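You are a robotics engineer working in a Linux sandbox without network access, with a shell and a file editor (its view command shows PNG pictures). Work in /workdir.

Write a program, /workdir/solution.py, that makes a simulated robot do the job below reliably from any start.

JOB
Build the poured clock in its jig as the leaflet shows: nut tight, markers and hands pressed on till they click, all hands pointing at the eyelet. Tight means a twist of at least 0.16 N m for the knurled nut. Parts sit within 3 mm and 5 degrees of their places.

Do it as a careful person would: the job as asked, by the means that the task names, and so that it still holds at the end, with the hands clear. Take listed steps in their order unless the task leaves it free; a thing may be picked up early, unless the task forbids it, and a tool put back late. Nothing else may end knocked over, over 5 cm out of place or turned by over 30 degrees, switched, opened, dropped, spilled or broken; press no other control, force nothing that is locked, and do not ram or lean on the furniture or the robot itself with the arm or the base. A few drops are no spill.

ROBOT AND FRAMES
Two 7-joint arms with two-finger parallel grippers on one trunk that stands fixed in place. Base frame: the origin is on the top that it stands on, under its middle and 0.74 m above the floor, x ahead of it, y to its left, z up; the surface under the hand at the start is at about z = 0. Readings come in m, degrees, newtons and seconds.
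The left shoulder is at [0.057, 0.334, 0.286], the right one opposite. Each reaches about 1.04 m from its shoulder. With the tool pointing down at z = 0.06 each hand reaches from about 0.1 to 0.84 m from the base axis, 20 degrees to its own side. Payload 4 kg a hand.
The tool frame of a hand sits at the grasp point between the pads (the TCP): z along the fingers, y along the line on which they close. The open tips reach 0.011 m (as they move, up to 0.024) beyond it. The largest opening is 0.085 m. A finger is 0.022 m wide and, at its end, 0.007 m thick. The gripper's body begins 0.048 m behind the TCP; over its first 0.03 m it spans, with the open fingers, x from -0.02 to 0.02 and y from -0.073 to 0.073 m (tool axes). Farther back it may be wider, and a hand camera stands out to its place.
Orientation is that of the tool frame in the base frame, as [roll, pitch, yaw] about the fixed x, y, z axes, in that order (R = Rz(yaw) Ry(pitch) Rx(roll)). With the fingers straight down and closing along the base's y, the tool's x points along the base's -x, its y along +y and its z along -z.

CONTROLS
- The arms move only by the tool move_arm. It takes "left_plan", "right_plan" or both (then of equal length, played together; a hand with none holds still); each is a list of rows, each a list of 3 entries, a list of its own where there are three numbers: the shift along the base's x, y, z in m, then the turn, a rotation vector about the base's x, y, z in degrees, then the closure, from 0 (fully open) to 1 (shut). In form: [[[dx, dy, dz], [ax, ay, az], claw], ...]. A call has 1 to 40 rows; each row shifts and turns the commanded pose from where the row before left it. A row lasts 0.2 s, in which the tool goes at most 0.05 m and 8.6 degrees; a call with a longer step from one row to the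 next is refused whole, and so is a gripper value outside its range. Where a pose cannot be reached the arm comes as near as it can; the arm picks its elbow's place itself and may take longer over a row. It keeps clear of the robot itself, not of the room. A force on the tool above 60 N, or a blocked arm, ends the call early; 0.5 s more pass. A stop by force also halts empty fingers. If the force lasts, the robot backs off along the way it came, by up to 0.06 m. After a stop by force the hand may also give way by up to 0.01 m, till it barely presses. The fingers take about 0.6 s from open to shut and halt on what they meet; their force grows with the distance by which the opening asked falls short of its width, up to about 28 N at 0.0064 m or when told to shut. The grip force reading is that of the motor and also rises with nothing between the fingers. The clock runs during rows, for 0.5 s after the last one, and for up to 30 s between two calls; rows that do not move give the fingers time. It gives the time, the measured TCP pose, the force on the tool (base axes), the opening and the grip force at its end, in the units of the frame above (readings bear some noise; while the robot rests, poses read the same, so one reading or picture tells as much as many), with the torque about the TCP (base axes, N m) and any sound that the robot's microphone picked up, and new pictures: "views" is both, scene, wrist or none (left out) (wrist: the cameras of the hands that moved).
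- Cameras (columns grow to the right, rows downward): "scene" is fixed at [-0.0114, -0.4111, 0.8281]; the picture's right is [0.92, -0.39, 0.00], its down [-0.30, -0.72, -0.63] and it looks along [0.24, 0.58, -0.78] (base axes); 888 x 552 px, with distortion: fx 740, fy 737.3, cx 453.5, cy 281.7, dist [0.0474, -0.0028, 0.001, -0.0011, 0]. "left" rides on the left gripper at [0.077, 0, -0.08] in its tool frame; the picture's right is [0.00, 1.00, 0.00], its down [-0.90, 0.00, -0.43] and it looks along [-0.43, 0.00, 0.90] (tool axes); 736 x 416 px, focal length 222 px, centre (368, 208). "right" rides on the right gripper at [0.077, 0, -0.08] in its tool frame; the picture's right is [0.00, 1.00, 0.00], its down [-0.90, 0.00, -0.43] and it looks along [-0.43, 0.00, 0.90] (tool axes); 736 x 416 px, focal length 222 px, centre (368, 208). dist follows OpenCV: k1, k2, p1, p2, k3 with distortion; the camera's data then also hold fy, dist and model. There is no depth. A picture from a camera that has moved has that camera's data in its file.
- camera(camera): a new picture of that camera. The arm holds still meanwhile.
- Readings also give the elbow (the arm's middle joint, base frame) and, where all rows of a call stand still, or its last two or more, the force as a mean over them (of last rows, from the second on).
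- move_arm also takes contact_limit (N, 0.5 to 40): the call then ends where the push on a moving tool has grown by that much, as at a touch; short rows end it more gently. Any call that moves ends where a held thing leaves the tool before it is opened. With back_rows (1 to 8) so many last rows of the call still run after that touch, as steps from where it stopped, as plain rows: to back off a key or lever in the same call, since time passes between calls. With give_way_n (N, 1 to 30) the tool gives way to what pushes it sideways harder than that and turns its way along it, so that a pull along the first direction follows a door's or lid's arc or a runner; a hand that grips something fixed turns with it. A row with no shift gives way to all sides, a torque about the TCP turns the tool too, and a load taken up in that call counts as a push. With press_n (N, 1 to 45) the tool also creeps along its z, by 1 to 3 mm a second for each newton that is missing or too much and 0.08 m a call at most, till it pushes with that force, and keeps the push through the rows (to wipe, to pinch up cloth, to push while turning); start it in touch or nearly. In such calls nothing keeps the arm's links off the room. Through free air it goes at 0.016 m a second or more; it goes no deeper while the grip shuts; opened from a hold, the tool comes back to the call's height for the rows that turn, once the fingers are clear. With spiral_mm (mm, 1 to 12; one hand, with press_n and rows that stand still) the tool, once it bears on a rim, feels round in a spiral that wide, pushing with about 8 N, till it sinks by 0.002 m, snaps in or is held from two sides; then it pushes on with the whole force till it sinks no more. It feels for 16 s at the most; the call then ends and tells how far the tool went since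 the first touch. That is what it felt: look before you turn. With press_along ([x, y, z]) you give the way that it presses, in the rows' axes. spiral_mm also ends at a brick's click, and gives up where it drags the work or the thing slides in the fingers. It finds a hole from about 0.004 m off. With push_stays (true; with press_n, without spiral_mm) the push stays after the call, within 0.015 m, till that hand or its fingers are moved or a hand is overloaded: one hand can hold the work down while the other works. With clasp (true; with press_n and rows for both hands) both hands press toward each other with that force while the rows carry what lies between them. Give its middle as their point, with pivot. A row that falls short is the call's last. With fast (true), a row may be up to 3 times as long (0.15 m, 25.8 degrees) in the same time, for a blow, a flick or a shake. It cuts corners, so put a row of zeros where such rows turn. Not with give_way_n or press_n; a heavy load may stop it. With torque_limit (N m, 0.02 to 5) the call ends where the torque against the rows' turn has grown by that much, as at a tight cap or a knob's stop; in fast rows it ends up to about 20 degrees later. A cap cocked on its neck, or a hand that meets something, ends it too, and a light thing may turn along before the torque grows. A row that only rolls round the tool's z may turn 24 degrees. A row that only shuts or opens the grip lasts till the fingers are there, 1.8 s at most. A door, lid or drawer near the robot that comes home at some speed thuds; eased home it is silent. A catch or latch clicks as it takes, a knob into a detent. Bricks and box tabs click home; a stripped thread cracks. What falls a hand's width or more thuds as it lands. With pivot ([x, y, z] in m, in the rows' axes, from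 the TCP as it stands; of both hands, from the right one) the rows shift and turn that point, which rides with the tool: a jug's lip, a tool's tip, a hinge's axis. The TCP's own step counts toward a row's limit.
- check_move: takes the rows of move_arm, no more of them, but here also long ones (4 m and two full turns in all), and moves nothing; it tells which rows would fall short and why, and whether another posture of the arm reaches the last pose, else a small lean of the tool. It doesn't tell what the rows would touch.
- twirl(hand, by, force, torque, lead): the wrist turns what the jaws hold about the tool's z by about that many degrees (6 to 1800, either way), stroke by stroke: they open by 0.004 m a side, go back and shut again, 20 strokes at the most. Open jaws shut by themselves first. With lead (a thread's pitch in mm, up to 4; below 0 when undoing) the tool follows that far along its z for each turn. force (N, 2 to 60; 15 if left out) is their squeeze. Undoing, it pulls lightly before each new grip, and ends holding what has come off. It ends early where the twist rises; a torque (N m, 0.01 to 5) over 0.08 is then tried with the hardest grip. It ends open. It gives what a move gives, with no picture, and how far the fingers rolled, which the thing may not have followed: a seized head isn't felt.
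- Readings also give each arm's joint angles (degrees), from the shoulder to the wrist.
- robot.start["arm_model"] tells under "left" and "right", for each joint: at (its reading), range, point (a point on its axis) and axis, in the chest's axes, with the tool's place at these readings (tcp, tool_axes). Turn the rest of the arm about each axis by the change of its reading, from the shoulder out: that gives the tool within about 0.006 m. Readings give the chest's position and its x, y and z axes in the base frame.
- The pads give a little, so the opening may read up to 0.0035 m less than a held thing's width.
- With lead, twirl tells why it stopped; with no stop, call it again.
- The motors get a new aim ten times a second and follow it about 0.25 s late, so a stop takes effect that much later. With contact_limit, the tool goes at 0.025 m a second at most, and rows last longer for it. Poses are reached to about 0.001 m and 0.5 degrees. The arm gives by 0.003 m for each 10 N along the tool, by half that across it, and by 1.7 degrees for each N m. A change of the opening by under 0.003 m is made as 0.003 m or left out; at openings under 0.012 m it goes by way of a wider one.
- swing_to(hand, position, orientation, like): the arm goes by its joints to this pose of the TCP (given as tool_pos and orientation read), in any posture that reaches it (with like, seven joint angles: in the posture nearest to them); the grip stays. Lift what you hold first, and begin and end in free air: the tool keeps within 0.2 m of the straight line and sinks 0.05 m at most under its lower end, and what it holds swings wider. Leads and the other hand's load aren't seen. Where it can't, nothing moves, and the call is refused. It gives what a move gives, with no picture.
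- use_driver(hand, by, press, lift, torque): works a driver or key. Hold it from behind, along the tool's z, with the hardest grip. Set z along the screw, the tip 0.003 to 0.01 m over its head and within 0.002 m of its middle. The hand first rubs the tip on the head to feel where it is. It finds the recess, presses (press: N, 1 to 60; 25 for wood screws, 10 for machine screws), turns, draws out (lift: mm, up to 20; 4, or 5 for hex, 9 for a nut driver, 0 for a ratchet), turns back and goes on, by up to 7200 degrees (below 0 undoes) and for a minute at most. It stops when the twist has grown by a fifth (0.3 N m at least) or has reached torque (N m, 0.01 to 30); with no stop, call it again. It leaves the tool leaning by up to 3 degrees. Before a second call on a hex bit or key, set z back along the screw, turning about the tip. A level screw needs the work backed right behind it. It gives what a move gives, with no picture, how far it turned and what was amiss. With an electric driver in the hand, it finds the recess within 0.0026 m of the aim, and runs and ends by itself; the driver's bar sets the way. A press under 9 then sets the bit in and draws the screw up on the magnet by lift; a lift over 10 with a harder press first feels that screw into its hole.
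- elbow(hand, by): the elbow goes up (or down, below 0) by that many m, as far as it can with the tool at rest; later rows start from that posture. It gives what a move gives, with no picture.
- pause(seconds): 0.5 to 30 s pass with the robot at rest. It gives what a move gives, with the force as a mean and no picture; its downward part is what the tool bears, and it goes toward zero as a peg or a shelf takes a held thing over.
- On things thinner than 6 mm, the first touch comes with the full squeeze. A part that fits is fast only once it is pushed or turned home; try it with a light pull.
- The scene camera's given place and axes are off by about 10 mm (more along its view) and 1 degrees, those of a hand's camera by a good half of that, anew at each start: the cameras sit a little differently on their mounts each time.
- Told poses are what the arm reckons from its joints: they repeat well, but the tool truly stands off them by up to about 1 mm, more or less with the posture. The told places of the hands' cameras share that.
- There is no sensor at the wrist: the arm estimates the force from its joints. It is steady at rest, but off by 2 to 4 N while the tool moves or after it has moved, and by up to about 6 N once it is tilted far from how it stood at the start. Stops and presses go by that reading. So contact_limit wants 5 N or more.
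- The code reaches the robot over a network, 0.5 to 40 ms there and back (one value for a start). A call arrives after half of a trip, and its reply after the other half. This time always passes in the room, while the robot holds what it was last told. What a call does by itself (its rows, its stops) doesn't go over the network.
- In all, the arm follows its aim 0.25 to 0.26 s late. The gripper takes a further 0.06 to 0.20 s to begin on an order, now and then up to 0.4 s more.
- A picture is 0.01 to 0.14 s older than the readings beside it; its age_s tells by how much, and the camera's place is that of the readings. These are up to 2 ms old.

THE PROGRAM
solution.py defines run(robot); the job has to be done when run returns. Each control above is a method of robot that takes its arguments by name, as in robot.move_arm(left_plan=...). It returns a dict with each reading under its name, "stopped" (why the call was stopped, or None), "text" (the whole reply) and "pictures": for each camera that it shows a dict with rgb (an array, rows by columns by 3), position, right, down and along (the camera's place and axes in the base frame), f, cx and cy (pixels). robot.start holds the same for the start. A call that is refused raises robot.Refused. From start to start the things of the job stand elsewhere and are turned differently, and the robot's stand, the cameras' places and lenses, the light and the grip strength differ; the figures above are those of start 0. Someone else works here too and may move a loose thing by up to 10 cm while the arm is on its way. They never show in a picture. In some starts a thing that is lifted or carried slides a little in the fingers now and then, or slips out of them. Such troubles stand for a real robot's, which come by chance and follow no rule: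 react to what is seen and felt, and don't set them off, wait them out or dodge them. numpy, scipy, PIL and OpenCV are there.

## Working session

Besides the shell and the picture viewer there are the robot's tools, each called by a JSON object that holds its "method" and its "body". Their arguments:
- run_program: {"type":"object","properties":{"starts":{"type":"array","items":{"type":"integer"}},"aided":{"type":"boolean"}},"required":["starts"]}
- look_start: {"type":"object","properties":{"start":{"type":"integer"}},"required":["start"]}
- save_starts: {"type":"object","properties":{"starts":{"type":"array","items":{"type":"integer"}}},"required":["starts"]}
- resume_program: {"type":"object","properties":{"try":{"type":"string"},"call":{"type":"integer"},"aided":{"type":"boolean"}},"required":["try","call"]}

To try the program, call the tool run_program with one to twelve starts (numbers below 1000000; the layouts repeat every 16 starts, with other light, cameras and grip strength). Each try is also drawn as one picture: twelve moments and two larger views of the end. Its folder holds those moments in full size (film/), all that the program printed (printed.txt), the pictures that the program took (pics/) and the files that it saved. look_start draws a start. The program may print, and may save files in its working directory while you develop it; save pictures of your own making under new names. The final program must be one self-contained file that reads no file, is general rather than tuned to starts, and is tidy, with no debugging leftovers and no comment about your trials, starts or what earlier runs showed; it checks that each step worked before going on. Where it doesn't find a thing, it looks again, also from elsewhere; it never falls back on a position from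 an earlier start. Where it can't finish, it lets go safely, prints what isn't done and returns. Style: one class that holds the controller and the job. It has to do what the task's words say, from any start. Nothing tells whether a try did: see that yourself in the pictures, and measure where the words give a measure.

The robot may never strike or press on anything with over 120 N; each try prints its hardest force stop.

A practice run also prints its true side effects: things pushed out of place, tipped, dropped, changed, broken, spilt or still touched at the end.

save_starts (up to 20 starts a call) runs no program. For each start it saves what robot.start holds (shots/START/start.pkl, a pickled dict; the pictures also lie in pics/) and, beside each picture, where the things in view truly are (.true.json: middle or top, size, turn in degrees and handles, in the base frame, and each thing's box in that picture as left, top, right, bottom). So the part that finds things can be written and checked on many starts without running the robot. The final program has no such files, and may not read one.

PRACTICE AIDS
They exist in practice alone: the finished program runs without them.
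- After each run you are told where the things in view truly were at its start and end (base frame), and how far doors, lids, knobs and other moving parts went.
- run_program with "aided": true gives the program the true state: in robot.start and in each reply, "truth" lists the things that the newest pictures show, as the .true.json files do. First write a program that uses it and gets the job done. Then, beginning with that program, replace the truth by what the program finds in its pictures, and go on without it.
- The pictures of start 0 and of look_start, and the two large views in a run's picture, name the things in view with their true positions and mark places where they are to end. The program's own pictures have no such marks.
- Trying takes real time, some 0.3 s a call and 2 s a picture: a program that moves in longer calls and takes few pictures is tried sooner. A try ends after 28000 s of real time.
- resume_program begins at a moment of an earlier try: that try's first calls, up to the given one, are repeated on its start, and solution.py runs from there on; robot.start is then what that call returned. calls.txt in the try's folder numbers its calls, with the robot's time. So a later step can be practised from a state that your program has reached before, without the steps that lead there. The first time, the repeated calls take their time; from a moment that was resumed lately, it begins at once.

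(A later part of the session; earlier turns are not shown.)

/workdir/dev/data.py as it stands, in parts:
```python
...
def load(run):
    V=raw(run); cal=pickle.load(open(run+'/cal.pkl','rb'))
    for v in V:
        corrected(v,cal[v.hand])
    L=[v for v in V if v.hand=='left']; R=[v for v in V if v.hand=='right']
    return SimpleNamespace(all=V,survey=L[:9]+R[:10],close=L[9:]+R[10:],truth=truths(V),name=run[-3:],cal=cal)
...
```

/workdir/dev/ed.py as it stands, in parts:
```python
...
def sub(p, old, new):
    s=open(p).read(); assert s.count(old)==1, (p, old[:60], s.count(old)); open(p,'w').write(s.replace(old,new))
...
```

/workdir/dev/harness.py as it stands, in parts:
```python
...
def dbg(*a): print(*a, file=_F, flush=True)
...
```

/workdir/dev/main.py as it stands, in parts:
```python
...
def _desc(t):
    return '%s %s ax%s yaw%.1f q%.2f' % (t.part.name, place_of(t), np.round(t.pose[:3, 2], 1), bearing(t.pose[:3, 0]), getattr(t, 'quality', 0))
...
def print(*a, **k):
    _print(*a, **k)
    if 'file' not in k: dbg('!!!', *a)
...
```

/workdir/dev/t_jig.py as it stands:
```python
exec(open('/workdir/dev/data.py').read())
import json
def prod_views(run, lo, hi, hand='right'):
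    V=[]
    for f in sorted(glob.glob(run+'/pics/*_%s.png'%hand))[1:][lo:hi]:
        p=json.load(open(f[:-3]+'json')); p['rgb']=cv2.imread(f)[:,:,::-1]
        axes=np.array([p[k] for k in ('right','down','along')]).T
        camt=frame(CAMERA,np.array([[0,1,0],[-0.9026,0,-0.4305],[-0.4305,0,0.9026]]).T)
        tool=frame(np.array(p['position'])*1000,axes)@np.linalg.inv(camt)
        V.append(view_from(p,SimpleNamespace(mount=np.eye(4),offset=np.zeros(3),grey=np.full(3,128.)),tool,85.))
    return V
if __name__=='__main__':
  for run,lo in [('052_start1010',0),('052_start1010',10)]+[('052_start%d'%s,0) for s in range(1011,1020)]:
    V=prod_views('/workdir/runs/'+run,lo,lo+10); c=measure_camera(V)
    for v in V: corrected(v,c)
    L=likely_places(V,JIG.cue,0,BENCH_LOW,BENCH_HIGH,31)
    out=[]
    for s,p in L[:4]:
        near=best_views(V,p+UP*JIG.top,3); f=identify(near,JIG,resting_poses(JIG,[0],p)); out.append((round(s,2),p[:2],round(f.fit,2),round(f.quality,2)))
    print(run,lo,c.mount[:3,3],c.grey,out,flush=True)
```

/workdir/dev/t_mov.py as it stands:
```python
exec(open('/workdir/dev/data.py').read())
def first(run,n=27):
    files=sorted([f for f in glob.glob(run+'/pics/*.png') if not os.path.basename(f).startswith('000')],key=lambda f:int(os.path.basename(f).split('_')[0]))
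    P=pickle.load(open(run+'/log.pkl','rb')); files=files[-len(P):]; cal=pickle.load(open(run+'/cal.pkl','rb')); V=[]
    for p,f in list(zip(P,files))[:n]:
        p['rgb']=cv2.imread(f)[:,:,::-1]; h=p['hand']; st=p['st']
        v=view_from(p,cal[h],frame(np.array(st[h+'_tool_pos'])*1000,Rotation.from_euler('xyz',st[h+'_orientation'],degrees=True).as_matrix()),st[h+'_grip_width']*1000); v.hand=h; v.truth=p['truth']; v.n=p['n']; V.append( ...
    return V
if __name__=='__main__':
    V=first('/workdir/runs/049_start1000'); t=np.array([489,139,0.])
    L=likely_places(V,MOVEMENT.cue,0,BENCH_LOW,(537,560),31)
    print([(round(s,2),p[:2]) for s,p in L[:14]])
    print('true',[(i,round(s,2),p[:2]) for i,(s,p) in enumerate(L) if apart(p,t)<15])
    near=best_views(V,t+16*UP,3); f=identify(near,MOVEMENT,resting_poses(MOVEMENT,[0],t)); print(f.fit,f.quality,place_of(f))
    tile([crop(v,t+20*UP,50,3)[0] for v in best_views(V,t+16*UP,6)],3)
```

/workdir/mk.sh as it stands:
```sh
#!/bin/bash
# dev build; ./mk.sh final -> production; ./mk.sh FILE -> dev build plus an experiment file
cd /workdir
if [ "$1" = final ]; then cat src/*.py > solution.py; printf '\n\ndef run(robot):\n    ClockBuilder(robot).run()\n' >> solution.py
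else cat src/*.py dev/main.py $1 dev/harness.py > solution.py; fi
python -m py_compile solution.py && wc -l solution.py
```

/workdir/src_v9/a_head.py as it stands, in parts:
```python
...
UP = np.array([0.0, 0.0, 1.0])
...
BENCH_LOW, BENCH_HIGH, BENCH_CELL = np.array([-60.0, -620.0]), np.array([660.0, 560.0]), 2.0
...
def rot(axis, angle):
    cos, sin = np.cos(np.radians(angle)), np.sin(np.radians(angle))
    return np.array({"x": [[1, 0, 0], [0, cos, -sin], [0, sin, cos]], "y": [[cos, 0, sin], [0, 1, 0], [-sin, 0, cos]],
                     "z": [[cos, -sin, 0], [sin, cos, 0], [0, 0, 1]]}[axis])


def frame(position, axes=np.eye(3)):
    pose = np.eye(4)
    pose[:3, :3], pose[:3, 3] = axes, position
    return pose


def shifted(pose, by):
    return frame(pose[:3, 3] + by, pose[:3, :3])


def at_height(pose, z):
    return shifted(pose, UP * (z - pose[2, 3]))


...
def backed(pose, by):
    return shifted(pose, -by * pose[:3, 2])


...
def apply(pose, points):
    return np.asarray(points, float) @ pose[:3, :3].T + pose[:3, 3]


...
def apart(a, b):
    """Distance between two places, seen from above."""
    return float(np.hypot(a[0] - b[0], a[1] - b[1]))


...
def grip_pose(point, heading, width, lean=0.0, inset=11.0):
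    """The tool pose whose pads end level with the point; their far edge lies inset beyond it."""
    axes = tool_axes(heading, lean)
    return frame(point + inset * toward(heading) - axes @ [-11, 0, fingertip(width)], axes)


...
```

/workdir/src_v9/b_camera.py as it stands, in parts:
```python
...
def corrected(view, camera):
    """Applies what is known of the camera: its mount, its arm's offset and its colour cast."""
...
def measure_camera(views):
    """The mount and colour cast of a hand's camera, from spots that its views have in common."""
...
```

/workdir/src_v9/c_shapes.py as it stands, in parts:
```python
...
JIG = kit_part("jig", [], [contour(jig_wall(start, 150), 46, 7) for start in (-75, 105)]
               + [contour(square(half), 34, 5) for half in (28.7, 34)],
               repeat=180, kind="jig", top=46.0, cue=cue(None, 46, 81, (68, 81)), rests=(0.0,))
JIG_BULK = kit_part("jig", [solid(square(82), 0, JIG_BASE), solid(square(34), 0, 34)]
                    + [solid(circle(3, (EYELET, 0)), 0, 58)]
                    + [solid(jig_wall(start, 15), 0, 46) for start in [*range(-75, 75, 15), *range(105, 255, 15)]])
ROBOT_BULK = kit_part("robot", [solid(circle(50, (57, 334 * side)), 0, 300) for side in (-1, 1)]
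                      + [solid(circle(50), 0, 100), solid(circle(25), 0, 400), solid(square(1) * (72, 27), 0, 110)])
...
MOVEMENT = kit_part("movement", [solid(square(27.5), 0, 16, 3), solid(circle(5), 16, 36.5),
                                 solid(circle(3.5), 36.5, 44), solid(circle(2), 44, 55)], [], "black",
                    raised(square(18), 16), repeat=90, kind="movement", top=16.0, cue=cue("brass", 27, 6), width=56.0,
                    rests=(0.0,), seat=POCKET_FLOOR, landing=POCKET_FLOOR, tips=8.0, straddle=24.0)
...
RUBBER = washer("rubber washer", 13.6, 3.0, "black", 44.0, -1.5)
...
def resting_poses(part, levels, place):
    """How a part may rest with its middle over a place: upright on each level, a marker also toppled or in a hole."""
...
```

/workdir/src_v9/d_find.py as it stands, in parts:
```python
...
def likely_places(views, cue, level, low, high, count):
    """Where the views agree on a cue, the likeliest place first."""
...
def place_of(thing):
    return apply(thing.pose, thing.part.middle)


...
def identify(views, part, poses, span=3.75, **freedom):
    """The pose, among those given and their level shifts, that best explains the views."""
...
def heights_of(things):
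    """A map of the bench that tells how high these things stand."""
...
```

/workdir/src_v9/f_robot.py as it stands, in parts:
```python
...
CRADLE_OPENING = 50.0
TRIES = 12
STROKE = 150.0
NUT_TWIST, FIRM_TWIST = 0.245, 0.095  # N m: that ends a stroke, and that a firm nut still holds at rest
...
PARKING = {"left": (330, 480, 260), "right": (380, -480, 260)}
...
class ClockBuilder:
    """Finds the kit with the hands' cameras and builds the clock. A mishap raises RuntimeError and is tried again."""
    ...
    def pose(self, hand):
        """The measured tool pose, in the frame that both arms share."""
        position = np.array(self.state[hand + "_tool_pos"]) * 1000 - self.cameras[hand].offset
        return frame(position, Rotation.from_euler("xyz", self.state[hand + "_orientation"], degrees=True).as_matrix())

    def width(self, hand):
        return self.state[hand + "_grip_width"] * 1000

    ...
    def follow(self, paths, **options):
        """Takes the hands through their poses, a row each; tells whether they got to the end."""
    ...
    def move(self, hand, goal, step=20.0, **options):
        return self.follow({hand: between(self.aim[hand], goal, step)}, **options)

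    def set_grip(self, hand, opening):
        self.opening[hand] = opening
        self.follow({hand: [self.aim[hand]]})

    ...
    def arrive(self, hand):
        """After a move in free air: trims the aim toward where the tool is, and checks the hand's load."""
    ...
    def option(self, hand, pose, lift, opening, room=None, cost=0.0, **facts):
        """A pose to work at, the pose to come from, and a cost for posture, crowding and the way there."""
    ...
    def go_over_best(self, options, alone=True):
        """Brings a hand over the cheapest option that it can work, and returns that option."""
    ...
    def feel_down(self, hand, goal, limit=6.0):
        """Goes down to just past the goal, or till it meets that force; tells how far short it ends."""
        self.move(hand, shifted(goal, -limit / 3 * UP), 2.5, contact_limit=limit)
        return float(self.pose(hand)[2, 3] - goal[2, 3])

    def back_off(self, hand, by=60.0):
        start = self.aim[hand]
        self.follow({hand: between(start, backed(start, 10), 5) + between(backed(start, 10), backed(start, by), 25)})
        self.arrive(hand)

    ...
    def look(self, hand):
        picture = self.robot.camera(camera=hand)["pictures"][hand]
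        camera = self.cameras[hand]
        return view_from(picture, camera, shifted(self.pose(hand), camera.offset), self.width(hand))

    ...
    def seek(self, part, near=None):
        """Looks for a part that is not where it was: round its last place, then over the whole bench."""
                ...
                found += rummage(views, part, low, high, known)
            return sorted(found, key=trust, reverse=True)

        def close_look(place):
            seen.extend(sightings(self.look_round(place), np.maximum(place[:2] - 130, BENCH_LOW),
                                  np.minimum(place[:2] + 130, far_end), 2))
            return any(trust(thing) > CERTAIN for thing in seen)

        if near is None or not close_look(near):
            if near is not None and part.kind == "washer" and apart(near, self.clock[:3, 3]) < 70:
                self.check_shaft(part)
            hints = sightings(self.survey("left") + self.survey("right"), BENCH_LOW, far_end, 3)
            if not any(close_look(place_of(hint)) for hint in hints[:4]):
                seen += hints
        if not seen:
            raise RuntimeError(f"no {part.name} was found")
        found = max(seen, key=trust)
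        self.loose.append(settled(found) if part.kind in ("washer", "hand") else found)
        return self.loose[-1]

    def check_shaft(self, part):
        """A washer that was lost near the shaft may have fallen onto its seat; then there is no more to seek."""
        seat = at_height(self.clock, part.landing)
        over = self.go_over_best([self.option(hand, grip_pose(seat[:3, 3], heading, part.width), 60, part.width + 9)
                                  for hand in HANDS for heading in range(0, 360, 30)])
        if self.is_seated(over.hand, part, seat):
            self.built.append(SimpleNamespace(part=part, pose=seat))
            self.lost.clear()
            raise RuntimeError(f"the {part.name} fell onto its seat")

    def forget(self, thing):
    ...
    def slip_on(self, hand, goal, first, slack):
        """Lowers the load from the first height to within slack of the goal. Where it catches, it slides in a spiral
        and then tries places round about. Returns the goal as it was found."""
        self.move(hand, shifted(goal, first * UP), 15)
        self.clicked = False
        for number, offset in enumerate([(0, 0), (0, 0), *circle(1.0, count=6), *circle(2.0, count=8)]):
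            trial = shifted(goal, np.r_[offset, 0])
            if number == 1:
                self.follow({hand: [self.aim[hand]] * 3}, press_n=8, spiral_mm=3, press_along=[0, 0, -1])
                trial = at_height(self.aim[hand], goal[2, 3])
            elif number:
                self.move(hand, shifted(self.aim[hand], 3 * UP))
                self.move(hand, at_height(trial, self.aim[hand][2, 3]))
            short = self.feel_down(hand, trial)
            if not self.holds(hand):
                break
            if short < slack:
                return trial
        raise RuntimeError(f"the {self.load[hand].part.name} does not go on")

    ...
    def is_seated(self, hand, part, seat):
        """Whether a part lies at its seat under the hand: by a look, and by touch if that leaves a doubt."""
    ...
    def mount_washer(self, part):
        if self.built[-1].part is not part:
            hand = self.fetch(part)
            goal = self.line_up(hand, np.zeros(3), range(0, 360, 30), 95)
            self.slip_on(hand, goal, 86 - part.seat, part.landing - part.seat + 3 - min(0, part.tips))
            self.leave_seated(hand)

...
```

View /workdir/v/r1022.png

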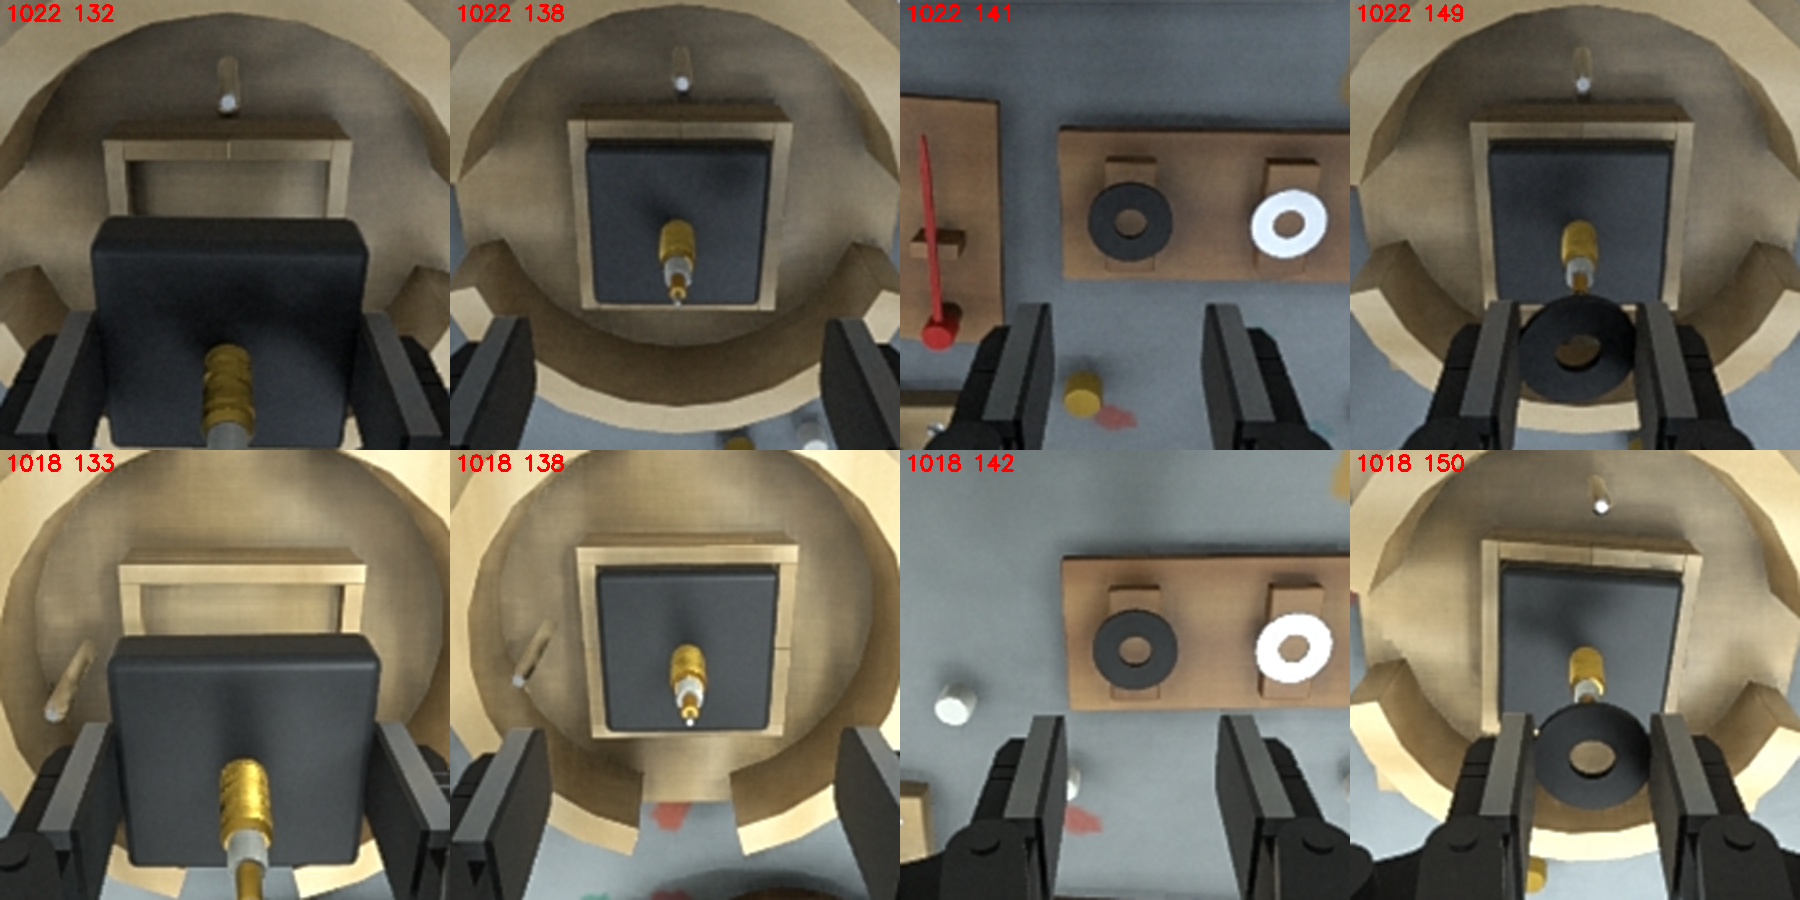

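```bash
cd /workdir; for f in runs/0[345]*/dbg.txt; do awk -v f=$f '/==== step 3 /{p=1} /==== step 4 /{p=0} p&&/\* short/{s=s" "$3} p&&/picked/{s=s" ["$(NF)"]"} END{if(s)print substr(f,6,13),s}' $f; done | cut -c1-110 | tail -60; cat dev/x32.py | head -40; cat dev/t_smoke.py
```

```text
031_start39/d  [12.5] 2.5 0.1
031_start42/d  [10.8] 25.8 25.6 1.9 0.3
031_start44/d  [9.7] 2.3 0.1
031_start45/d  [12.5] 19.8 19.9 2.2
031_start46/d  [10.9] 20.4 20.4 20.3 20.3 2.9
031_start48/d  [12.7] 2.1 0.3
031_start49/d  [8.2] 19.3 19.7 1.8 -0.0
031_start51/d  [9.8] 1.6 -0.0
036_start47/d  [9.2] 2.1 0.5
036_start50/d  [13.2] 1.8
036_start52/d  [9.5] 17.5 1.3 0.3
036_start53/d  [9.3] 2.2
036_start54/d  [12.4] 1.5 0.3
036_start55/d  [13.1] 20.2 2.6 0.5
036_start56/d  [18.3] 20.1 2.1 0.2
036_start57/d  [13.8] 2.1 0.3
036_start58/d  [11.9] 2.0
036_start60/d  [15.6] 1.8 0.1
037_start61/d  [14.4] [22.1]
037_start62/d  [10.8]
037_start63/d  [15.0]
037_start64/d  [9.9] [16.9]
037_start65/d  [10.7] [17.6] [17.5] 26.0 0.7 0.2
037_start66/d  [17.1] [18.1] [18.6] 17.9 -0.6 0.3
037_start68/d  [13.7] [19.6] [19.2] [15.7] [12.9]
037_start69/d  [10.3] [10.0] [12.6] -0.1
037_start70/d  [14.1] [17.6]
037_start71/d  [13.8]
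041_start72/d  [10.1] [11.4] 1.2 0.3
041_start73/d  [8.5] [7.7] 1.6 0.5
041_start74/d  [14.1] [13.2] -1.1 0.2
041_start75/d  [9.0] [16.0] 0.6
041_start76/d  [16.8] [17.0] 0.7 -0.1
041_start77/d  [10.6] [10.3] -0.2 0.1
041_start78/d  [12.5] [14.8] 0.8 0.4
041_start79/d  [10.1] [11.5] 0.2 0.2
041_start80/d  [12.7] [14.4] 0.7 0.1
041_start81/d  [15.9]
043_start82/d  [15.3] [14.2] 1.1
043_start83/d  [19.0] [18.4] 1.7
043_start84/d  [11.3] [12.6] 1.3
043_start85/d  [13.7] [13.1] [15.2] 0.4 0.1
043_start86/d  [9.5] [9.4] 1.6 -0.1
043_start87/d  [21.0] [20.2] 1.3
043_start88/d  [10.0] [13.9] [13.3] 20.8 1.2
043_start89/d  [12.7] [12.5] 1.5
043_start90/d  [9.6] [13.4] 19.7 1.1
043_start91/d  [9.8] [9.9] 1.9
049_start1000  [11.7] [12.1] -1.1 -1.3 [17.2] -0.8 -1.3 [17.1] -1.4 -1.8 [13.4] -1.1 -0.9
049_start1003  [13.5] -2.3 -2.3 -2.0 -2.2
049_start1004  [11.8] [14.2] 19.2 2.7 -0.4
049_start1005  [14.2] [11.1] [14.9] 0.6
049_start1006  [8.1] [12.5] [12.7] 0.2
049_start1007  [14.8] [21.9] 20.0 -0.1 -0.1
049_start1008  [8.0] [8.2] [9.8] 0.4
049_start1009  [11.6] [14.1] 18.4 -0.1 -0.0
049_start92/d  [12.6] 13.4
049_start93/d  [8.5] -2.3 -1.5 -1.9 -1.9

# nut log + hands mounted askew; markers skipped
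_steps32 = ClockBuilder.steps
def _steps(self):
    s = _steps32(self)
    return s[:1] + s[2:8] + s[-6:]
ClockBuilder.steps = _steps
_wrap('stroke', lambda s, r, h, g, step, **k: dbg('  * stroke', step, r))
_off = iter([[9, -14, 20], [-20, 7, 0], [0, 15, -8], [-6, 0, 12]][int(__import__('os').getcwd().split('start')[-1]) % 4])
def _mh(self, part):
    hand = self.fetch(part)
    off = next(_off, 0)
    dbg('  * ASKEW', part.name, off)
    goal = self.line_up(hand, np.zeros(3), [off], 95)
    self.press_home(hand, self.slip_on(hand, goal, 86 - part.seat, 3.5))
ClockBuilder.mount_hand = _mh
def _dirs(s, r, part):
    hand = min(HANDS, key=lambda h: apart(s.aim[h][:3, 3], s.clock[:3, 3]))
    view = s.look(hand)
    seat = refine([view], FACE, s.anchor.pose).pose
    for p in (HOUR_HAND, MINUTE_HAND, SECOND_HAND):
        f = max((identify([view], p, [turned(at_height(seat, p.seat), t)], 1.25) for t in range(-30, 31, 4)), key=lambda f: f.quality)
        dbg('  * DIRECTION after', part.name, ':', p.name, '%.1f q%.2f' % (wrap(bearing(f.pose[:3, 0]) - bearing(seat[:3, 0])), f.quality), [(u['yaw'], u['centre']) for u in s.robot.truth or [] if p.name == u['name']])
_wrap('point_hand', _dirs)
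__name__='x'
exec(open('/workdir/dev/t_mov.py').read()); exec(open('/workdir/dev/t_cradle.py').read().split('\n',1)[1])
run='049_start1000'; V=first('/workdir/runs/'+run); b=builder(run,1)
for h in HANDS:
    b.calibrate(h,[v for v in V if v.hand==h])
b.built=b.built[:2]; b.take_stock(V)
print([(t.part.name,round(t.quality,2)) for t in b.loose]); print([t.part.name for t in b.built])
class Stop(Exception): pass
def over(options,**k): print('over',[(o.hand,round(o.cost,1),round(heading_of(o.pose))) for o in options[:2]]); raise Stop
b.go_over_best=over; b.mishaps=(RuntimeError,)
for f in (b.mount_face,b.mount_movement,lambda:b.mount_washer(STEEL),lambda:b.seek(STEEL,b.clock[:3,3]),lambda:b.check_shaft(NUT),b.tighten_nut,lambda:b.mount_marker(3),lambda:b.mount_hand(HOUR_HAND)):
    with suppress(Stop): f()
```

```bash
cd /workdir; cat > dev/t_c22.py <<'E'
import sys; sys.path.insert(0,'dev')
exec(open('/workdir/dev/t_jig.py').read().split("if __name__")[0])
import pickle
V=prod_views('/workdir/runs/057_start1022',0,0,'left')
import os
fs=sorted(glob.glob('/workdir/runs/057_start1022/pics/*_left.png'))[1:]
print([os.path.basename(f)[:3] for f in fs[:20]])
V=prod_views('/workdir/runs/057_start1022',0,13,'left'); c=measure_camera(V)
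for v in V: corrected(v,c)
L=likely_places(V,JIG.cue,0,BENCH_LOW,BENCH_HIGH,31)
f=identify(V[-4:],JIG,resting_poses(JIG,[0,2,4],L[0][1]),loose=(3, 3, 3, 0.01, 0.01, 5))
print(f.pose, f.quality)
c.mount=shifted(c.mount, f.pose[2,3]*V[-1].tool[:3,2]@V[-1].told[:3,:3])
pickle.dump((c.mount,c.grey,at_height(f.pose,0)),open('dev/c22.pkl','wb'))
E
time python dev/t_c22.py
```

```text
['064', '067', '071', '074', '078', '081', '084', '088', '091', '095', '098', '102', '105', '109', '124', '132', '138', '141', '149', '156']
[[  1.    -0.    -0.   264.06]
 [  0.     1.    -0.   -48.81]
 [  0.     0.     1.     0.75]
 [  0.     0.     0.     1.  ]] 0.9327741117730078
real	0m4.744s
user	0m6.394s
sys	0m0.395s
```

```bash
cd /workdir; cat dev/ed.py; python - <<'E'
import sys; sys.path.insert(0,'dev')
from ed import *
sub(F,'''        if near is None or not close_look(near):
            if near is not None and part.kind == "washer" and apart(near, self.clock[:3, 3]) < 70:
                self.check_shaft(part)
            hints =''','''        sure = near is not None and close_look(near)
        if near is not None and part.kind == "washer" and apart(near, self.clock[:3, 3]) < 70 \\
                and (not sure or apart(place_of(max(seen, key=trust)), self.clock[:3, 3]) < 12):
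            self.check_shaft(part)
        if not sure:
            hints =''')
sub(F,'''        """A washer that was lost near the shaft may have fallen onto its seat; then there is no more to seek."""
        seat = at_height(self.clock, part.landing)
        over = self.go_over_best([self.option(hand, grip_pose(seat[:3, 3], heading, part.width), 60, part.width + 9)
                                  for hand in HANDS for heading in range(0, 360, 30)])
        if self.is_seated(over.hand, part, seat):
            self.built.append(SimpleNamespace(part=part, pose=seat))
            self.lost.clear()
            raise RuntimeError(f"the {part.name} fell onto its seat")
''','''        """A washer that was lost near the shaft may hang on it, and would jam if pulled. So the fingertips run down
        astride the shaft; if the washer then lies on its seat, there is no more to seek."""
        seat = at_height(self.clock, part.landing)
        for first in (0, 90, 45, 135):
            over = self.go_over_best([self.option(hand, grip_pose(apply(seat, UP * part.top), heading, part.straddle),
                                                  60, part.straddle)
                                      for hand in HANDS for heading in (first, first + 180)])
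            self.move(over.hand, backed(over.pose, SHAFT_TOP - part.landing - part.top))
            high = self.feel_down(over.hand, over.pose, 8)
            if high > 2.5:
                self.feel_round(over.hand)
                high = self.feel_down(over.hand, at_height(self.aim[over.hand], over.pose[2, 3]), 8)
            self.back_off(over.hand)
            if high <= 2.5:
                break
        self.set_grip(over.hand, part.width + 9)
        if self.is_seated(over.hand, part, seat):
            self.built.append(SimpleNamespace(part=part, pose=seat))
            self.lost.clear()
            raise RuntimeError(f"the {part.name} was lost on the shaft, and now lies on its seat")
''')
sub(F,'''                self.follow({hand: [self.aim[hand]] * 3}, press_n=8, spiral_mm=3, press_along=[0, 0, -1])
''','''                self.feel_round(hand)
''')
sub(F,'''    def back_off(self, hand''','''    def feel_round(self, hand):
        """Slides in a spiral on what the tool has met, till it sinks."""
        self.follow({hand: [self.aim[hand]] * 3}, press_n=8, spiral_mm=3, press_along=[0, 0, -1])

    def back_off(self, hand''')
sub(F,'86 - part.seat, part.landing','SHAFT_TOP - part.seat, part.landing')
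sub(F,'86 - part.seat, 3.5','SHAFT_TOP - part.seat, 3.5')
sub(F,'TRIES = 12\n','SHAFT_TOP = 86.0\nTRIES = 12\n')
E
cat > dev/x33.py <<'E'

def dev_main(robot):
    b = ClockBuilder(robot)
    mount, grey, jig = _pk.load(open('/workdir/dev/c22.pkl', 'rb'))
    b.cameras['left'].mount, b.cameras['left'].grey = mount, grey
    b.cameras['right'].grey = grey
    b.jig = b.anchor = SimpleNamespace(part=JIG, pose=jig); b.clock = jig
    b.built = [SimpleNamespace(part=JIG_BULK, pose=jig), SimpleNamespace(part=ROBOT_BULK, pose=np.eye(4)), SimpleNamespace(part=MOVEMENT, pose=at_height(jig, 28))]
    b.clutter = np.zeros(heights_of([]).shape, bool); b.leaflet = 600; b.rack_heading = 0.0
    b.opening['left'] = b.width('left')
    _opt = b.option
    b.option = lambda hand, *a, **k: (lambda o: (setattr(o, 'cost', o.cost + (20 if hand == 'right' and o.hand == 'right' and not np.allclose(o.pose[:3, 3], PARKING['right']) else 0)), o)[1])(_opt(hand, *a, **k))
    def tr(tag): dbg('  * TRUTH', tag, [(u['name'], np.array(u['centre']) * 1000, u['tilt']) for u in robot.truth or [] if u['name'].split()[0] in ('rubber', 'movement', 'clock')])
    def recover(tag):
        b.lost = [(RUBBER, jig[:3, 3] + 100 * UP)]
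        for k in range(2):
            try: b.seek(*b.lost[0]); dbg('!!! found loose', _desc(b.loose[-1])); b.loose = []
            except RuntimeError as e: dbg('!!!', e)
            tr(tag + ' after')
            if b.built[-1].part is RUBBER: return True
    if not recover('first'): return
    h = 'left'
    for dx, dy, lean, z, force in [(1.3, 0, 0, 66, 9), (0, 0, 25, 72, 0), (-1, 1, -22, 70, 0), (0.5, -1.2, 0, 84, 0)]:
        b.built.pop()
        c = jig[:3, 3]
        over = b.go_over_best([b.option(h, grip_pose(c + UP * 44.7, hd, RUBBER.width), 60, RUBBER.width + 9) for hd in range(0, 360, 30)])
        b.move(h, over.pose, 6, contact_limit=8); b.set_grip(h, RUBBER.width - 4)
        up = shifted(over.pose, UP * (z - 44 + 2)); b.move(h, up, 3)
        pivot = frame(c + UP * (z + 3.5), up[:3, :3])
        b.move(h, shifted(pivot @ frame(np.zeros(3), rot('y', lean)) @ np.linalg.inv(pivot) @ up, [dx, dy, 0]), 2)
        if force: b.move(h, shifted(b.aim[h], -12 * UP), 2.5, contact_limit=force)
        b.set_grip(h, 40); b.move(h, shifted(b.aim[h], 50 * UP)); b.arrive(h); b.look(h); tr('dropped')
        try: b.check_shaft(RUBBER)
        except RuntimeError as e: dbg('!!!', e)
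        tr('after')
        if b.built[-1].part is not RUBBER: return
E
./mk.sh dev/x33.py; python dev/t_smoke.py 2>&1 | tail -12
```

```text
A,B,C,D,E,F=['/workdir/src/'+n for n in ('a_head.py','b_camera.py','c_shapes.py','d_find.py','e_grasps.py','f_robot.py')]
def sub(p, old, new):
    s=open(p).read(); assert s.count(old)==1, (p, old[:60], s.count(old)); open(p,'w').write(s.replace(old,new))
def cut(p, a, b, new):
    """replace from marker a up to (not including) marker b; b None = end"""
    s=open(p).read(); assert s.count(a)==1,(a,s.count(a)); i=s.index(a); j=len(s) if b is None else s.index(b,i+1); open(p,'w').write(s[:i]+new+s[j:])
1870 solution.py
[('face', np.float64(0.82)), ('movement', np.float64(0.58)), ('nut', np.float64(0.65)), ('rubber washer', np.float64(0.65)), ('steel washer', np.float64(0.69)), ('hour hand', np.float64(0.63)), ('minute hand', np.float64(0.6)), ('second hand', np.float64(0.63)), ('large marker', np.float64(0.67)), ('large marker', np.float64(0.66)), ('large marker', np.float64(0.6)), ('large marker', np.float64(0.61)), ('small marker', np.float64(0.62)), ('small marker', np.float64(0.61)), ('small marker', np.float64(0.57)), ('small marker', np.float64(0.55)), ('small marker', np.float64(0.56)), ('small marker', np.float64(0.57)), ('small marker', np.float64(0.53)), ('small marker', np.float64(0.41))]
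['jig', 'robot', 'stand', 'stand', 'stand', 'stand']
over [('left', np.float64(0.7), -129)]
over [('left', np.float64(0.2), 41), ('right', np.float64(2.4), 41)]
over [('left', np.float64(0.2), 20), ('right', np.float64(2.1), 20)]
over [('left', np.float64(0.1), 8), ('left', np.float64(1.5), 8)]
over [('left', np.float64(0.2), 0), ('left', np.float64(0.6), -180)]
over [('left', np.float64(0.6), -157), ('right', np.float64(1.4), -53)]
over [('left', np.float64(0.1), 0), ('right', np.float64(1.5), 0)]
over [('left', np.float64(0.2), 4), ('right', np.float64(1.4), 4)]
```

{"method": "resume_program", "body": {"try": "057_start1022", "call": 130, "aided": true}}

```text
start 1022: the program ran to its end; ended at 319 s after 104 calls; force stops 0; side effects: none; picture: runs/058_start1022/film.png
truly, at the start (base frame, m): clock movement middle [0.358, 0.21, 0.027], turned 17.0 degrees; poured clock face middle [0.185, 0.143, 0.048], turned -115.0 degrees; rubber washer middle [0.433, -0.2, 0.018], turned -91.0 degrees; steel washer middle [0.433, -0.252, 0.017], turned -91.0 degrees; small hour marker middle [0.142, -0.114, 0.008], turned 143.0 degrees; small hour marker middle [0.268, -0.269, 0.016], turned -90.0 degrees; large hour marker middle [0.192, -0.307, 0.016], turned -90.0 degrees; small hour marker middle [0.2, -0.157, 0.008], turned 42.0 degrees; small hour marker middle [0.149, -0.293, 0.008], turned -95.0 degrees; large hour marker middle [0.353, -0.181, 0.008], turned -91.0 degrees; small hour marker middle [0.268, -0.307, 0.016], turned -90.0 degrees; small hour marker middle [0.273, -0.151, 0.008], turned 106.0 degrees; large hour marker middle [0.268, -0.231, 0.016], turned -90.0 degrees; small hour marker middle [0.192, -0.269,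 0.016], turned -90.0 degrees; small hour marker middle [0.334, -0.301, 0.008], turned 54.0 degrees; knurled nut middle [0.432, -0.304, 0.02], turned -91.0 degrees
truly, at the end (base frame, m): clock movement middle [0.266, -0.049, 0.055], turned 90.0 degrees; poured clock face middle [0.185, 0.143, 0.048], turned -115.0 degrees; rubber washer middle [0.266, -0.049, 0.046], turned -94.0 degrees; steel washer middle [0.433, -0.252, 0.017], turned -91.0 degrees; large hour marker middle [0.13, -0.081, 0.008], turned 81.0 degrees; small hour marker middle [0.142, -0.114, 0.008], turned 143.0 degrees; small hour marker middle [0.268, -0.269, 0.016], turned -90.0 degrees; large hour marker middle [0.192, -0.307, 0.016], turned -90.0 degrees; small hour marker middle [0.2, -0.157, 0.008], turned 42.0 degrees; small hour marker middle [0.149, -0.293, 0.008], turned -95.0 degrees; large hour marker middle [0.353, -0.181, 0.008], turned -91.0 degrees; small hour marker middle [0.268, -0.307, 0.016], turned -90.0 degrees; small hour marker middle [0.4, 0.038, 0.008], turned 106.0 degrees; large hour marker middle [0.268, -0.231, 0.016], turned -90.0 degrees; small hour marker middle [0.192, -0.269, 0.016], turned -90.0 degrees; small hour marker middle [0.334, -0.301, 0.008], turned 54.0 degrees
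```

```bash
cd /workdir; ./mk.sh final; cut -c1-200 runs/058_start1022/dbg.txt | sed 's/ q\[.*\]\]* {/ {/' | head -150
```

```text
1723 solution.py
#2 t191 move_ l [264.7 -49.1 139.4] [180   0  58] w85.1 F[-1.1  0.3  0.4] q[ 88  31  39 105 -25  52 -96]  
  * over left  [264.1 -48.8 140. ] h-122 lean0 cost0.3
#3 cam l
#5 t194 move_ l [264.7 -49.5 139.4] [-180    0  -22] w85.1 F[-0.6 -0.4  1.2] q[ 73  28  16 104 -10  50 -30]  
  * over left  [264.1 -48.8 140. ] h-202 lean0 cost0.1
#6 cam l
#8 t197 move_ l [264.5 -49.1 139.8] [ 180    0 -102] w85.1 F[0.5 0.2 0.7] q[ 58  28  -5 104   3  48  38]  
  * over left  [264.1 -48.8 140. ] h78 lean0 cost0.3
#9 cam l
#11 t200 move_ l [264.3 -49.  139.1] [180   0 178] w85.1 F[0.1 0.2 0.5] q[ 44  31 -26 103  17  50 104]  
  * over left  [264.1 -48.8 140. ] h-2 lean0 cost0.7
#12 cam l
  * tumbled [281.1 -34.8  46. ] -> rubber washer [278.9 -40.3  43.2] ax[ 0.   0.2 -1. ] yaw-96.3 q0.18 fit 0.18
  * tumbled [261.6 -61.8  46. ] -> rubber washer [268.  -51.   36.1] ax[-0.1  0.  -1. ] yaw147.1 q0.07 fit 0.07
  * tumbled [246.6  71.7  38. ] -> rubber washer [243.   79.9  26.8] ax[-0.6  0.8  0.1] yaw129.7 q0.17 fit 0.17
#14 t205 move_ l [264.7 -48.8 131. ] [180   0 180] w14.4 F[0.2 0.9 1.5] q[ 44  31 -25 104  17  49 102]  
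  * over left  [264.1 -48.8  71.2] h0 lean0 cost0.1
#15 t206 move_ l [264.1 -48.9 109.7] [180   0 180] w14.4 F[0.1 0.2 1. ] q[ 46  33 -23 105  18  45 102]  
#16 t210 move_ l [263.9 -49.2  71. ] [180   0 180] w14.4 F[-0.7  0.2  2.6] {'contact_limit': 8} ['stopped in row 17 (left hand): the force on the tool changed by as much
  * short -0.2 (8,) False
#17 t211 move_ l [263.9 -48.9 131.2] [-180    0  180] w14.4 F[-1.1 -0.3 -1. ] q[ 44  31 -25 104  17  49 102]  
#18 t212 move_ l [264.3 -49.  131.4] [-180    0  180] w36.4 F[ 0.1  0.2 -0.2] q[ 44  31 -25 104  17  49 103]  
#19 cam l
#20 t214 move_ l [264.9 -49.   82.7] [180   0 180] w36.4 F[0.1 0.3 1.1] q[ 46  36 -23 107  20  41 100]  
#21 t215 move_ l [264.8 -49.   82.8] [180   0 180] w14.4 F[0.  0.2 1.1] q[ 46  36 -23 107  20  41 100]  
#22 t217 move_ l [264.5 -49.   71.2] [-180    0  180] w14.4 F[-1.2 -0.2  5.5] {'contact_limit': 6.0} 
  * short -0.0 () False
  * top rubber washer -0.0
#23 t218 move_ l [264.7 -48.5 129.9] [-180    0  180] w14.4 F[ 0.8 -0.1 -0.1] q[ 43  32 -26 104  18  48 102]  
!!! the rubber washer was lost on the shaft, and now lies on its seat
  * TRUTH first after [('clock movement', array([266., -50.,  55.]), 0), ('rubber washer', array([266., -49.,  46.]), 0)]
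#25 t219 move_ l [264.6 -48.7 128.6] [-180    0  180] w36.4 F[0.1 0.  1.1] q[ 43  32 -26 104  18  48 102]  
  * over left  [264.1 -48.8  68.3] h0 lean0 cost0.1
#26 t222 move_ l [264.3 -48.5  67.7] [180   0 180] w36.4 F[-0.2 -0.1  2.3] {'contact_limit': 8} 
#27 t223 move_ l [264.2 -48.5  67.6] [180   0 180] w28.4 F[-0.6 -0.3  1.6] q[ 47  38 -22 108  21  39  99]  
#28 t225 move_ l [264.  -49.1  92.1] [-180    0  180] w28.4 F[-0.9  0.4  0.2] q[ 45  35 -23 106  20  42 100]  
#29 t226 move_ l [265.6 -48.1  91.6] [180   0 180] w28.4 F[-1.5 -0.5 -0.5] q[ 45  35 -23 106  20  42 101]  
#30 t227 move_ l [265.4 -49.3  87.5] [180   0 180] w28.1 F[-0.6 -0.1  0.4] {'contact_limit': 9} ['stopped in row 5 (left hand): the force on the tool changed by as much 
#31 t228 move_ l [265.3 -49.3  87.4] [180   0 180] w40.3 F[-0.6 -0.2  0.5] q[ 45  36 -23 106  20  42 100]  
#32 t229 move_ l [266.1 -48.6 138. ] [-180    0  180] w40.3 F[ 0.4 -0.7 -0.5] q[ 43  31 -26 103  17  50 103]  
#33 cam l
  * TRUTH dropped [('clock movement', array([266., -50.,  55.]), 0), ('rubber washer', array([266., -50.,  62.]), 23)]
#35 t230 move_ l [263.9 -48.4 130.6] [-180    0  180] w15.1 F[-0.2 -0.3  2.2] q[ 43  31 -26 104  18  49 102]  
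  * over left  [264.1 -48.8  71.2] h0 lean0 cost0.1
#36 t231 move_ l [263.4 -48.5 110. ] [180   0 180] w15.1 F[0.1 0.2 1.1] q[ 44  33 -25 105  19  45 101]  
#37 t236 move_ l [263.5 -48.6  71.1] [180   0 180] w15.1 F[-0.9  0.   2.8] {'contact_limit': 8} ['stopped in row 17 (left hand): the force on the tool changed by as much
  * short -0.1 (8,) False
#38 t237 move_ l [264.  -48.3 131. ] [-180    0  180] w15.1 F[-0.7 -0.1 -0.3] q[ 43  32 -27 104  18  49 102]  
#39 t238 move_ l [264.1 -48.4 131.1] [-180    0 -180] w36.4 F[-1.2 -0.7 -0.1] q[ 43  32 -27 104  18  49 102]  
#40 cam l
#41 t239 move_ l [264.  -49.5  83.1] [-180    0 -180] w36.4 F[0.7 0.5 1.2] q[ 45  36 -25 107  22  41  98]  
#42 t240 move_ l [264.1 -49.1  83.5] [ 180    0 -180] w15.1 F[0.  0.7 1. ] q[ 45  36 -24 106  22  42  98]  
#43 t242 move_ l [264.3 -49.   70.8] [180   0 180] w15.1 F[-0.9  0.8  5.2] {'contact_limit': 6.0} 
  * short -0.4 () False
  * top rubber washer -0.4
#44 t243 move_ l [264.6 -48.8 129.9] [ 180    0 -180] w15.1 F[-0.1  0.3 -0.2] q[ 43  32 -28 104  19  49 100]  
!!! the rubber washer was lost on the shaft, and now lies on its seat
  * TRUTH after [('clock movement', array([266., -50.,  55.]), 0), ('rubber washer', array([266., -50.,  46.]), 0)]
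#46 t244 move_ l [264.4 -49.2 128. ] [ 180    0 -180] w36.4 F[0.4 0.5 0.3] q[ 43  32 -28 104  19  49 100]  
  * over left  [264.1 -48.8  68.3] h0 lean0 cost0.1
#47 t247 move_ l [264.3 -48.6  68.1] [ 180    0 -180] w36.4 F[0.3 0.5 1.3] {'contact_limit': 8} 
#48 t248 move_ l [264.  -49.3  68.1] [-180    0 -180] w27.2 F[-0.5 -0.4  0.7] q[ 46  38 -24 108  23  39  97]  
#49 t250 move_ l [264.3 -48.9  98.7] [-180    0  180] w27.2 F[-0.6  0.3 -0.3] q[ 44  35 -26 106  21  44  99]  
#50 t252 move_ l [273.7 -49.5  96.6] [-180  -25 -180] w27.2 F[ 0.2 -1.5  1.9] q[ 27  49 -36  90   6  62 121]  
#51 t253 move_ l [273.6 -49.4  96.7] [-180  -25 -180] w39.6 F[ 0.1 -0.6  0.8] q[ 27  49 -36  90   6  62 121]  
#52 t254 move_ l [273.8 -49.1 146.5] [180 -25 180] w39.6 F[ 0.2 -1.4 -1.2] q[ 26  44 -37  88   4  69 120]  
#53 cam l
  * TRUTH dropped [('clock movement', array([266., -50.,  55.]), 0), ('rubber washer', array([266., -50.,  46.]), 0)]
#55 t256 move_ l [264.2 -49.1 131.3] [ 180    0 -180] w14.8 F[-0.1  0.3 -0.1] q[ 42  32 -29 104  20  50 100]  
  * over left  [264.1 -48.8  71.2] h0 lean0 cost0.1
#56 t256 move_ l [263.8 -48.7 109.8] [ 180    0 -180] w14.8 F[ 0.5 -0.3  1.9] q[ 43  34 -28 105  21  46  99]  
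#57 t260 move_ l [264.1 -48.4  71.2] [ 180    0 -180] w14.8 F[-1.1  0.2  2.8] {'contact_limit': 8} ['stopped in row 17 (left hand): the force on the tool changed by as m
  * short -0.0 (8,) False
#58 t262 move_ l [264.1 -49.  131.6] [ 180    0 -180] w14.8 F[-0.3 -0.1 -0.6] q[ 41  32 -30 104  20  50 100]  
#59 t263 move_ l [264.1 -49.1 131.3] [-180    0 -180] w36.7 F[-0.6 -0.6 -1. ] q[ 41  32 -30 104  20  49 100]  
#60 cam l
#61 t264 move_ l [263.5 -48.9  82.5] [-180    0 -180] w36.7 F[0.6 0.4 1.1] q[ 43  37 -27 107  24  42  96]  
#62 t265 move_ l [263.9 -48.9  83.2] [-180    0 -180] w14.8 F[0.  0.1 0.8] q[ 43  37 -27 107  24  42  96]  
#63 t267 move_ l [263.7 -49.   71.1] [-180    0 -180] w14.8 F[-0.8  0.8  2.8] {'contact_limit': 6.0} ['stopped in row 6 (left hand): the force on the tool changed by as 
  * short -0.1 () False
  * top rubber washer -0.1
#64 t268 move_ l [264.1 -48.5 131.3] [-180    0 -180] w14.8 F[ 0.3  0.5 -0.2] q[ 40  32 -31 104  21  49  99]  
!!! the rubber washer was lost on the shaft, and now lies on its seat
  * TRUTH after [('clock movement', array([266., -50.,  55.]), 0), ('rubber washer', array([266., -50.,  46.]), 0)]
#66 t270 move_ l [264.1 -49.  128.1] [ 180    0 -180] w36.7 F[-0.2  0.5  1.1] q[ 41  33 -30 104  21  49  99]  
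  * over left  [264.1 -48.8  68.3] h0 lean0 cost0.1
#67 t272 move_ l [263.5 -48.8  67.7] [ 180    0 -180] w36.7 F[-0.6 -0.2  1.9] {'contact_limit': 8} 
#68 t274 move_ l [263.6 -49.4  70.9] [ 180    0 -180] w22.9 F[-0.3 -0.5  4.6] q[ 43  38 -27 107  26  40  95]  
#69 t276 move_ l [264.4 -49.   96.8] [ 180    0 -180] w22.9 F[ 0.6  0.9 -0.4] q[ 42  36 -29 106  24  44  96]  
#70 t278 move_ l [254.9 -47.5  94.7] [-180   22 -180] w22.9 F[ 0.3  0.3 -0.2] q[ 72  32  -9 116  46  38  63]  
#71 t278 move_ l [254.7 -48.   95. ] [180  22 180] w39.6 F[-1.   0.7  1. ] q[ 72  32  -9 116  46  38  63]  
#72 t280 move_ l [254.3 -47.3 144.9] [ 180   22 -180] w39.6 F[-1.2  1.  -0.9] q[ 68  26 -13 113  40  45  70]  
#73 cam l
  * TRUTH dropped [('clock movement', array([266., -49.,  55.]), 0), ('rubber washer', array([266., -49.,  46.]), 0)]
#75 t281 move_ l [263.9 -49.  131.6] [180   0 180] w14.8 F[-0.8 -0.7  1.3] q[ 42  32 -29 104  20  49 100]  
  * over left  [264.1 -48.8  71.2] h0 lean0 cost0.1
#76 t282 move_ l [263.7 -49.6 109.7] [180   0 180] w14.8 F[ 0.2 -0.2  2. ] q[ 42  34 -28 105  22  46  99]  
#77 t286 move_ l [264.2 -49.1  71.2] [180   0 180] w14.8 F[-0.3  0.6  2.7] {'contact_limit': 8} ['stopped in row 17 (left hand): the force on the tool changed by as much
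  * short -0.0 (8,) False
#78 t288 move_ l [264.  -49.  131.5] [180   0 180] w14.8 F[-0.1  0.1 -0.1] q[ 41  32 -30 104  21  50  99]  
#79 t289 move_ l [264.1 -48.9 131.1] [ 180    0 -180] w36.7 F[0.2 0.8 0.6] q[ 41  32 -30 104  20  50  99]  
#80 cam l
#81 t290 move_ l [264.1 -48.8  83. ] [ 180    0 -180] w36.7 F[0.1 0.  1.2] q[ 43  37 -27 107  24  42  96]  
#82 t291 move_ l [263.9 -48.9  83.1] [ 180    0 -180] w14.8 F[ 0.6 -0.4  1.6] q[ 43  37 -27 107  24  42  96]  
#83 t293 move_ l [263.3 -49.   71.2] [ 180    0 -180] w14.8 F[0.  0.4 2.6] {'contact_limit': 6.0} ['stopped in row 6 (left hand): the force on the tool changed by as muc
  * short -0.0 () False
  * top rubber washer -0.0
#84 t294 move_ l [263.9 -48.5 131.3] [ 180    0 -180] w14.8 F[-0.5  0.1  0.7] q[ 40  32 -31 104  21  50  98]  
!!! the rubber washer was lost on the shaft, and now lies on its seat
  * TRUTH after [('clock movement', array([266., -49.,  55.]), 0), ('rubber washer', array([266., -50.,  46.]), 0)]
#86 t295 move_ l [264.4 -48.9 127.9] [180   0 180] w36.7 F[0.  0.8 1.2] q[ 40  33 -31 104  22  49  99]  
  * over left  [264.1 -48.8  68.3] h0 lean0 cost0.1
#87 t298 move_ l [264.7 -48.3  67.5] [180   0 180] w36.7 F[ 0.4 -0.1  1.7] {'contact_limit': 8} 
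#88 t299 move_ l [264.3 -49.7  70.7] [180   0 180] w23.2 F[-1.6  1.2  5.3] q[ 43  38 -27 107  26  41  94]  
#89 t303 move_ l [265.3 -49.  110.2] [180   0 180] w22.9 F[-1.2 -0.4 -1.2] q[ 41  34 -30 105  24  46  97]  
#90 t303 move_ l [264.8 -50.2 110.1] [180   0 180] w22.9 F[-0.7 -0.5 -0.9] q[ 41  35 -30 105  24  47  97]  
#91 t304 move_ l [264.8 -50.2 110. ] [180   0 180] w39.6 F[-0.7 -0.5 -0.8] q[ 41  35 -30 105  24  46  97]  
#92 t305 move_ l [265.3 -49.8 160.3] [-180    0  180] w39.6 F[ 0.1  0.6 -1. ] q[ 39  30 -33 101  20  54 100]  
#93 cam l
  * TRUTH dropped [('clock movement', array([266., -49.,  55.]), 0), ('rubber washer', array([266., -49.,  46.]), 0)]
#95 t306 move_ l [264.2 -48.4 130.8] [-180    0  180] w14.8 F[ 0.4 -0.4  1.2] q[ 41  32 -31 104  21  49  99]  
  * over left  [264.1 -48.8  71.2] h0 lean0 cost0.1
#96 t307 move_ l [264.  -48.9 109.9] [-180    0  180] w14.8 F[-0.5  0.   1.5] q[ 42  34 -30 105  23  46  97]  
#97 t311 move_ l [264.1 -48.7  70.9] [-180    0  180] w14.8 F[-1.3  1.4  8.4] {'contact_limit': 8} 
  * short -0.3 (8,) False
#98 t313 move_ l [263.5 -48.9 127.8] [-180    0 -180] w14.8 F[ 0.5  0.3 -0.3] q[ 40  33 -31 104  22  49  98]  
#99 t314 move_ l [263.7 -48.7 127.8] [-180    0 -180] w36.7 F[ 0.6  0.1 -0.3] q[ 40  33 -31 104  22  49  98]  
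#100 cam l
#101 t315 move_ l [264.1 -48.7  82.7] [-180    0 -180] w36.7 F[-0.4  0.6  1.5] q[ 42  37 -29 107  25  42  95]  
#102 t316 move_ l [264.1 -48.7  82.8] [-180    0 -180] w14.8 F[-0.3  0.6  1.5] q[ 42  37 -29 107  25  42  95]  
#103 t318 move_ l [265.2 -49.4  71. ] [-180    0 -180] w14.8 F[-0.8  0.8  6.2] {'contact_limit': 6.0} 
  * short -0.2 () False
  * top rubber washer -0.2
#104 t319 move_ l [264.6 -49.  128.7] [-180    0 -180] w14.8 F[ 0.  -0.2 -0.7] q[ 40  33 -30 104  21  49  99]  
!!! the rubber washer was lost on the shaft, and now lies on its seat
  * TRUTH after [('clock movement', array([266., -49.,  55.]), 0), ('rubber washer', array([266., -49.,  46.]), 0)]
REAL 96 s, cpu 6 s, 13 pics, 155 MB
```

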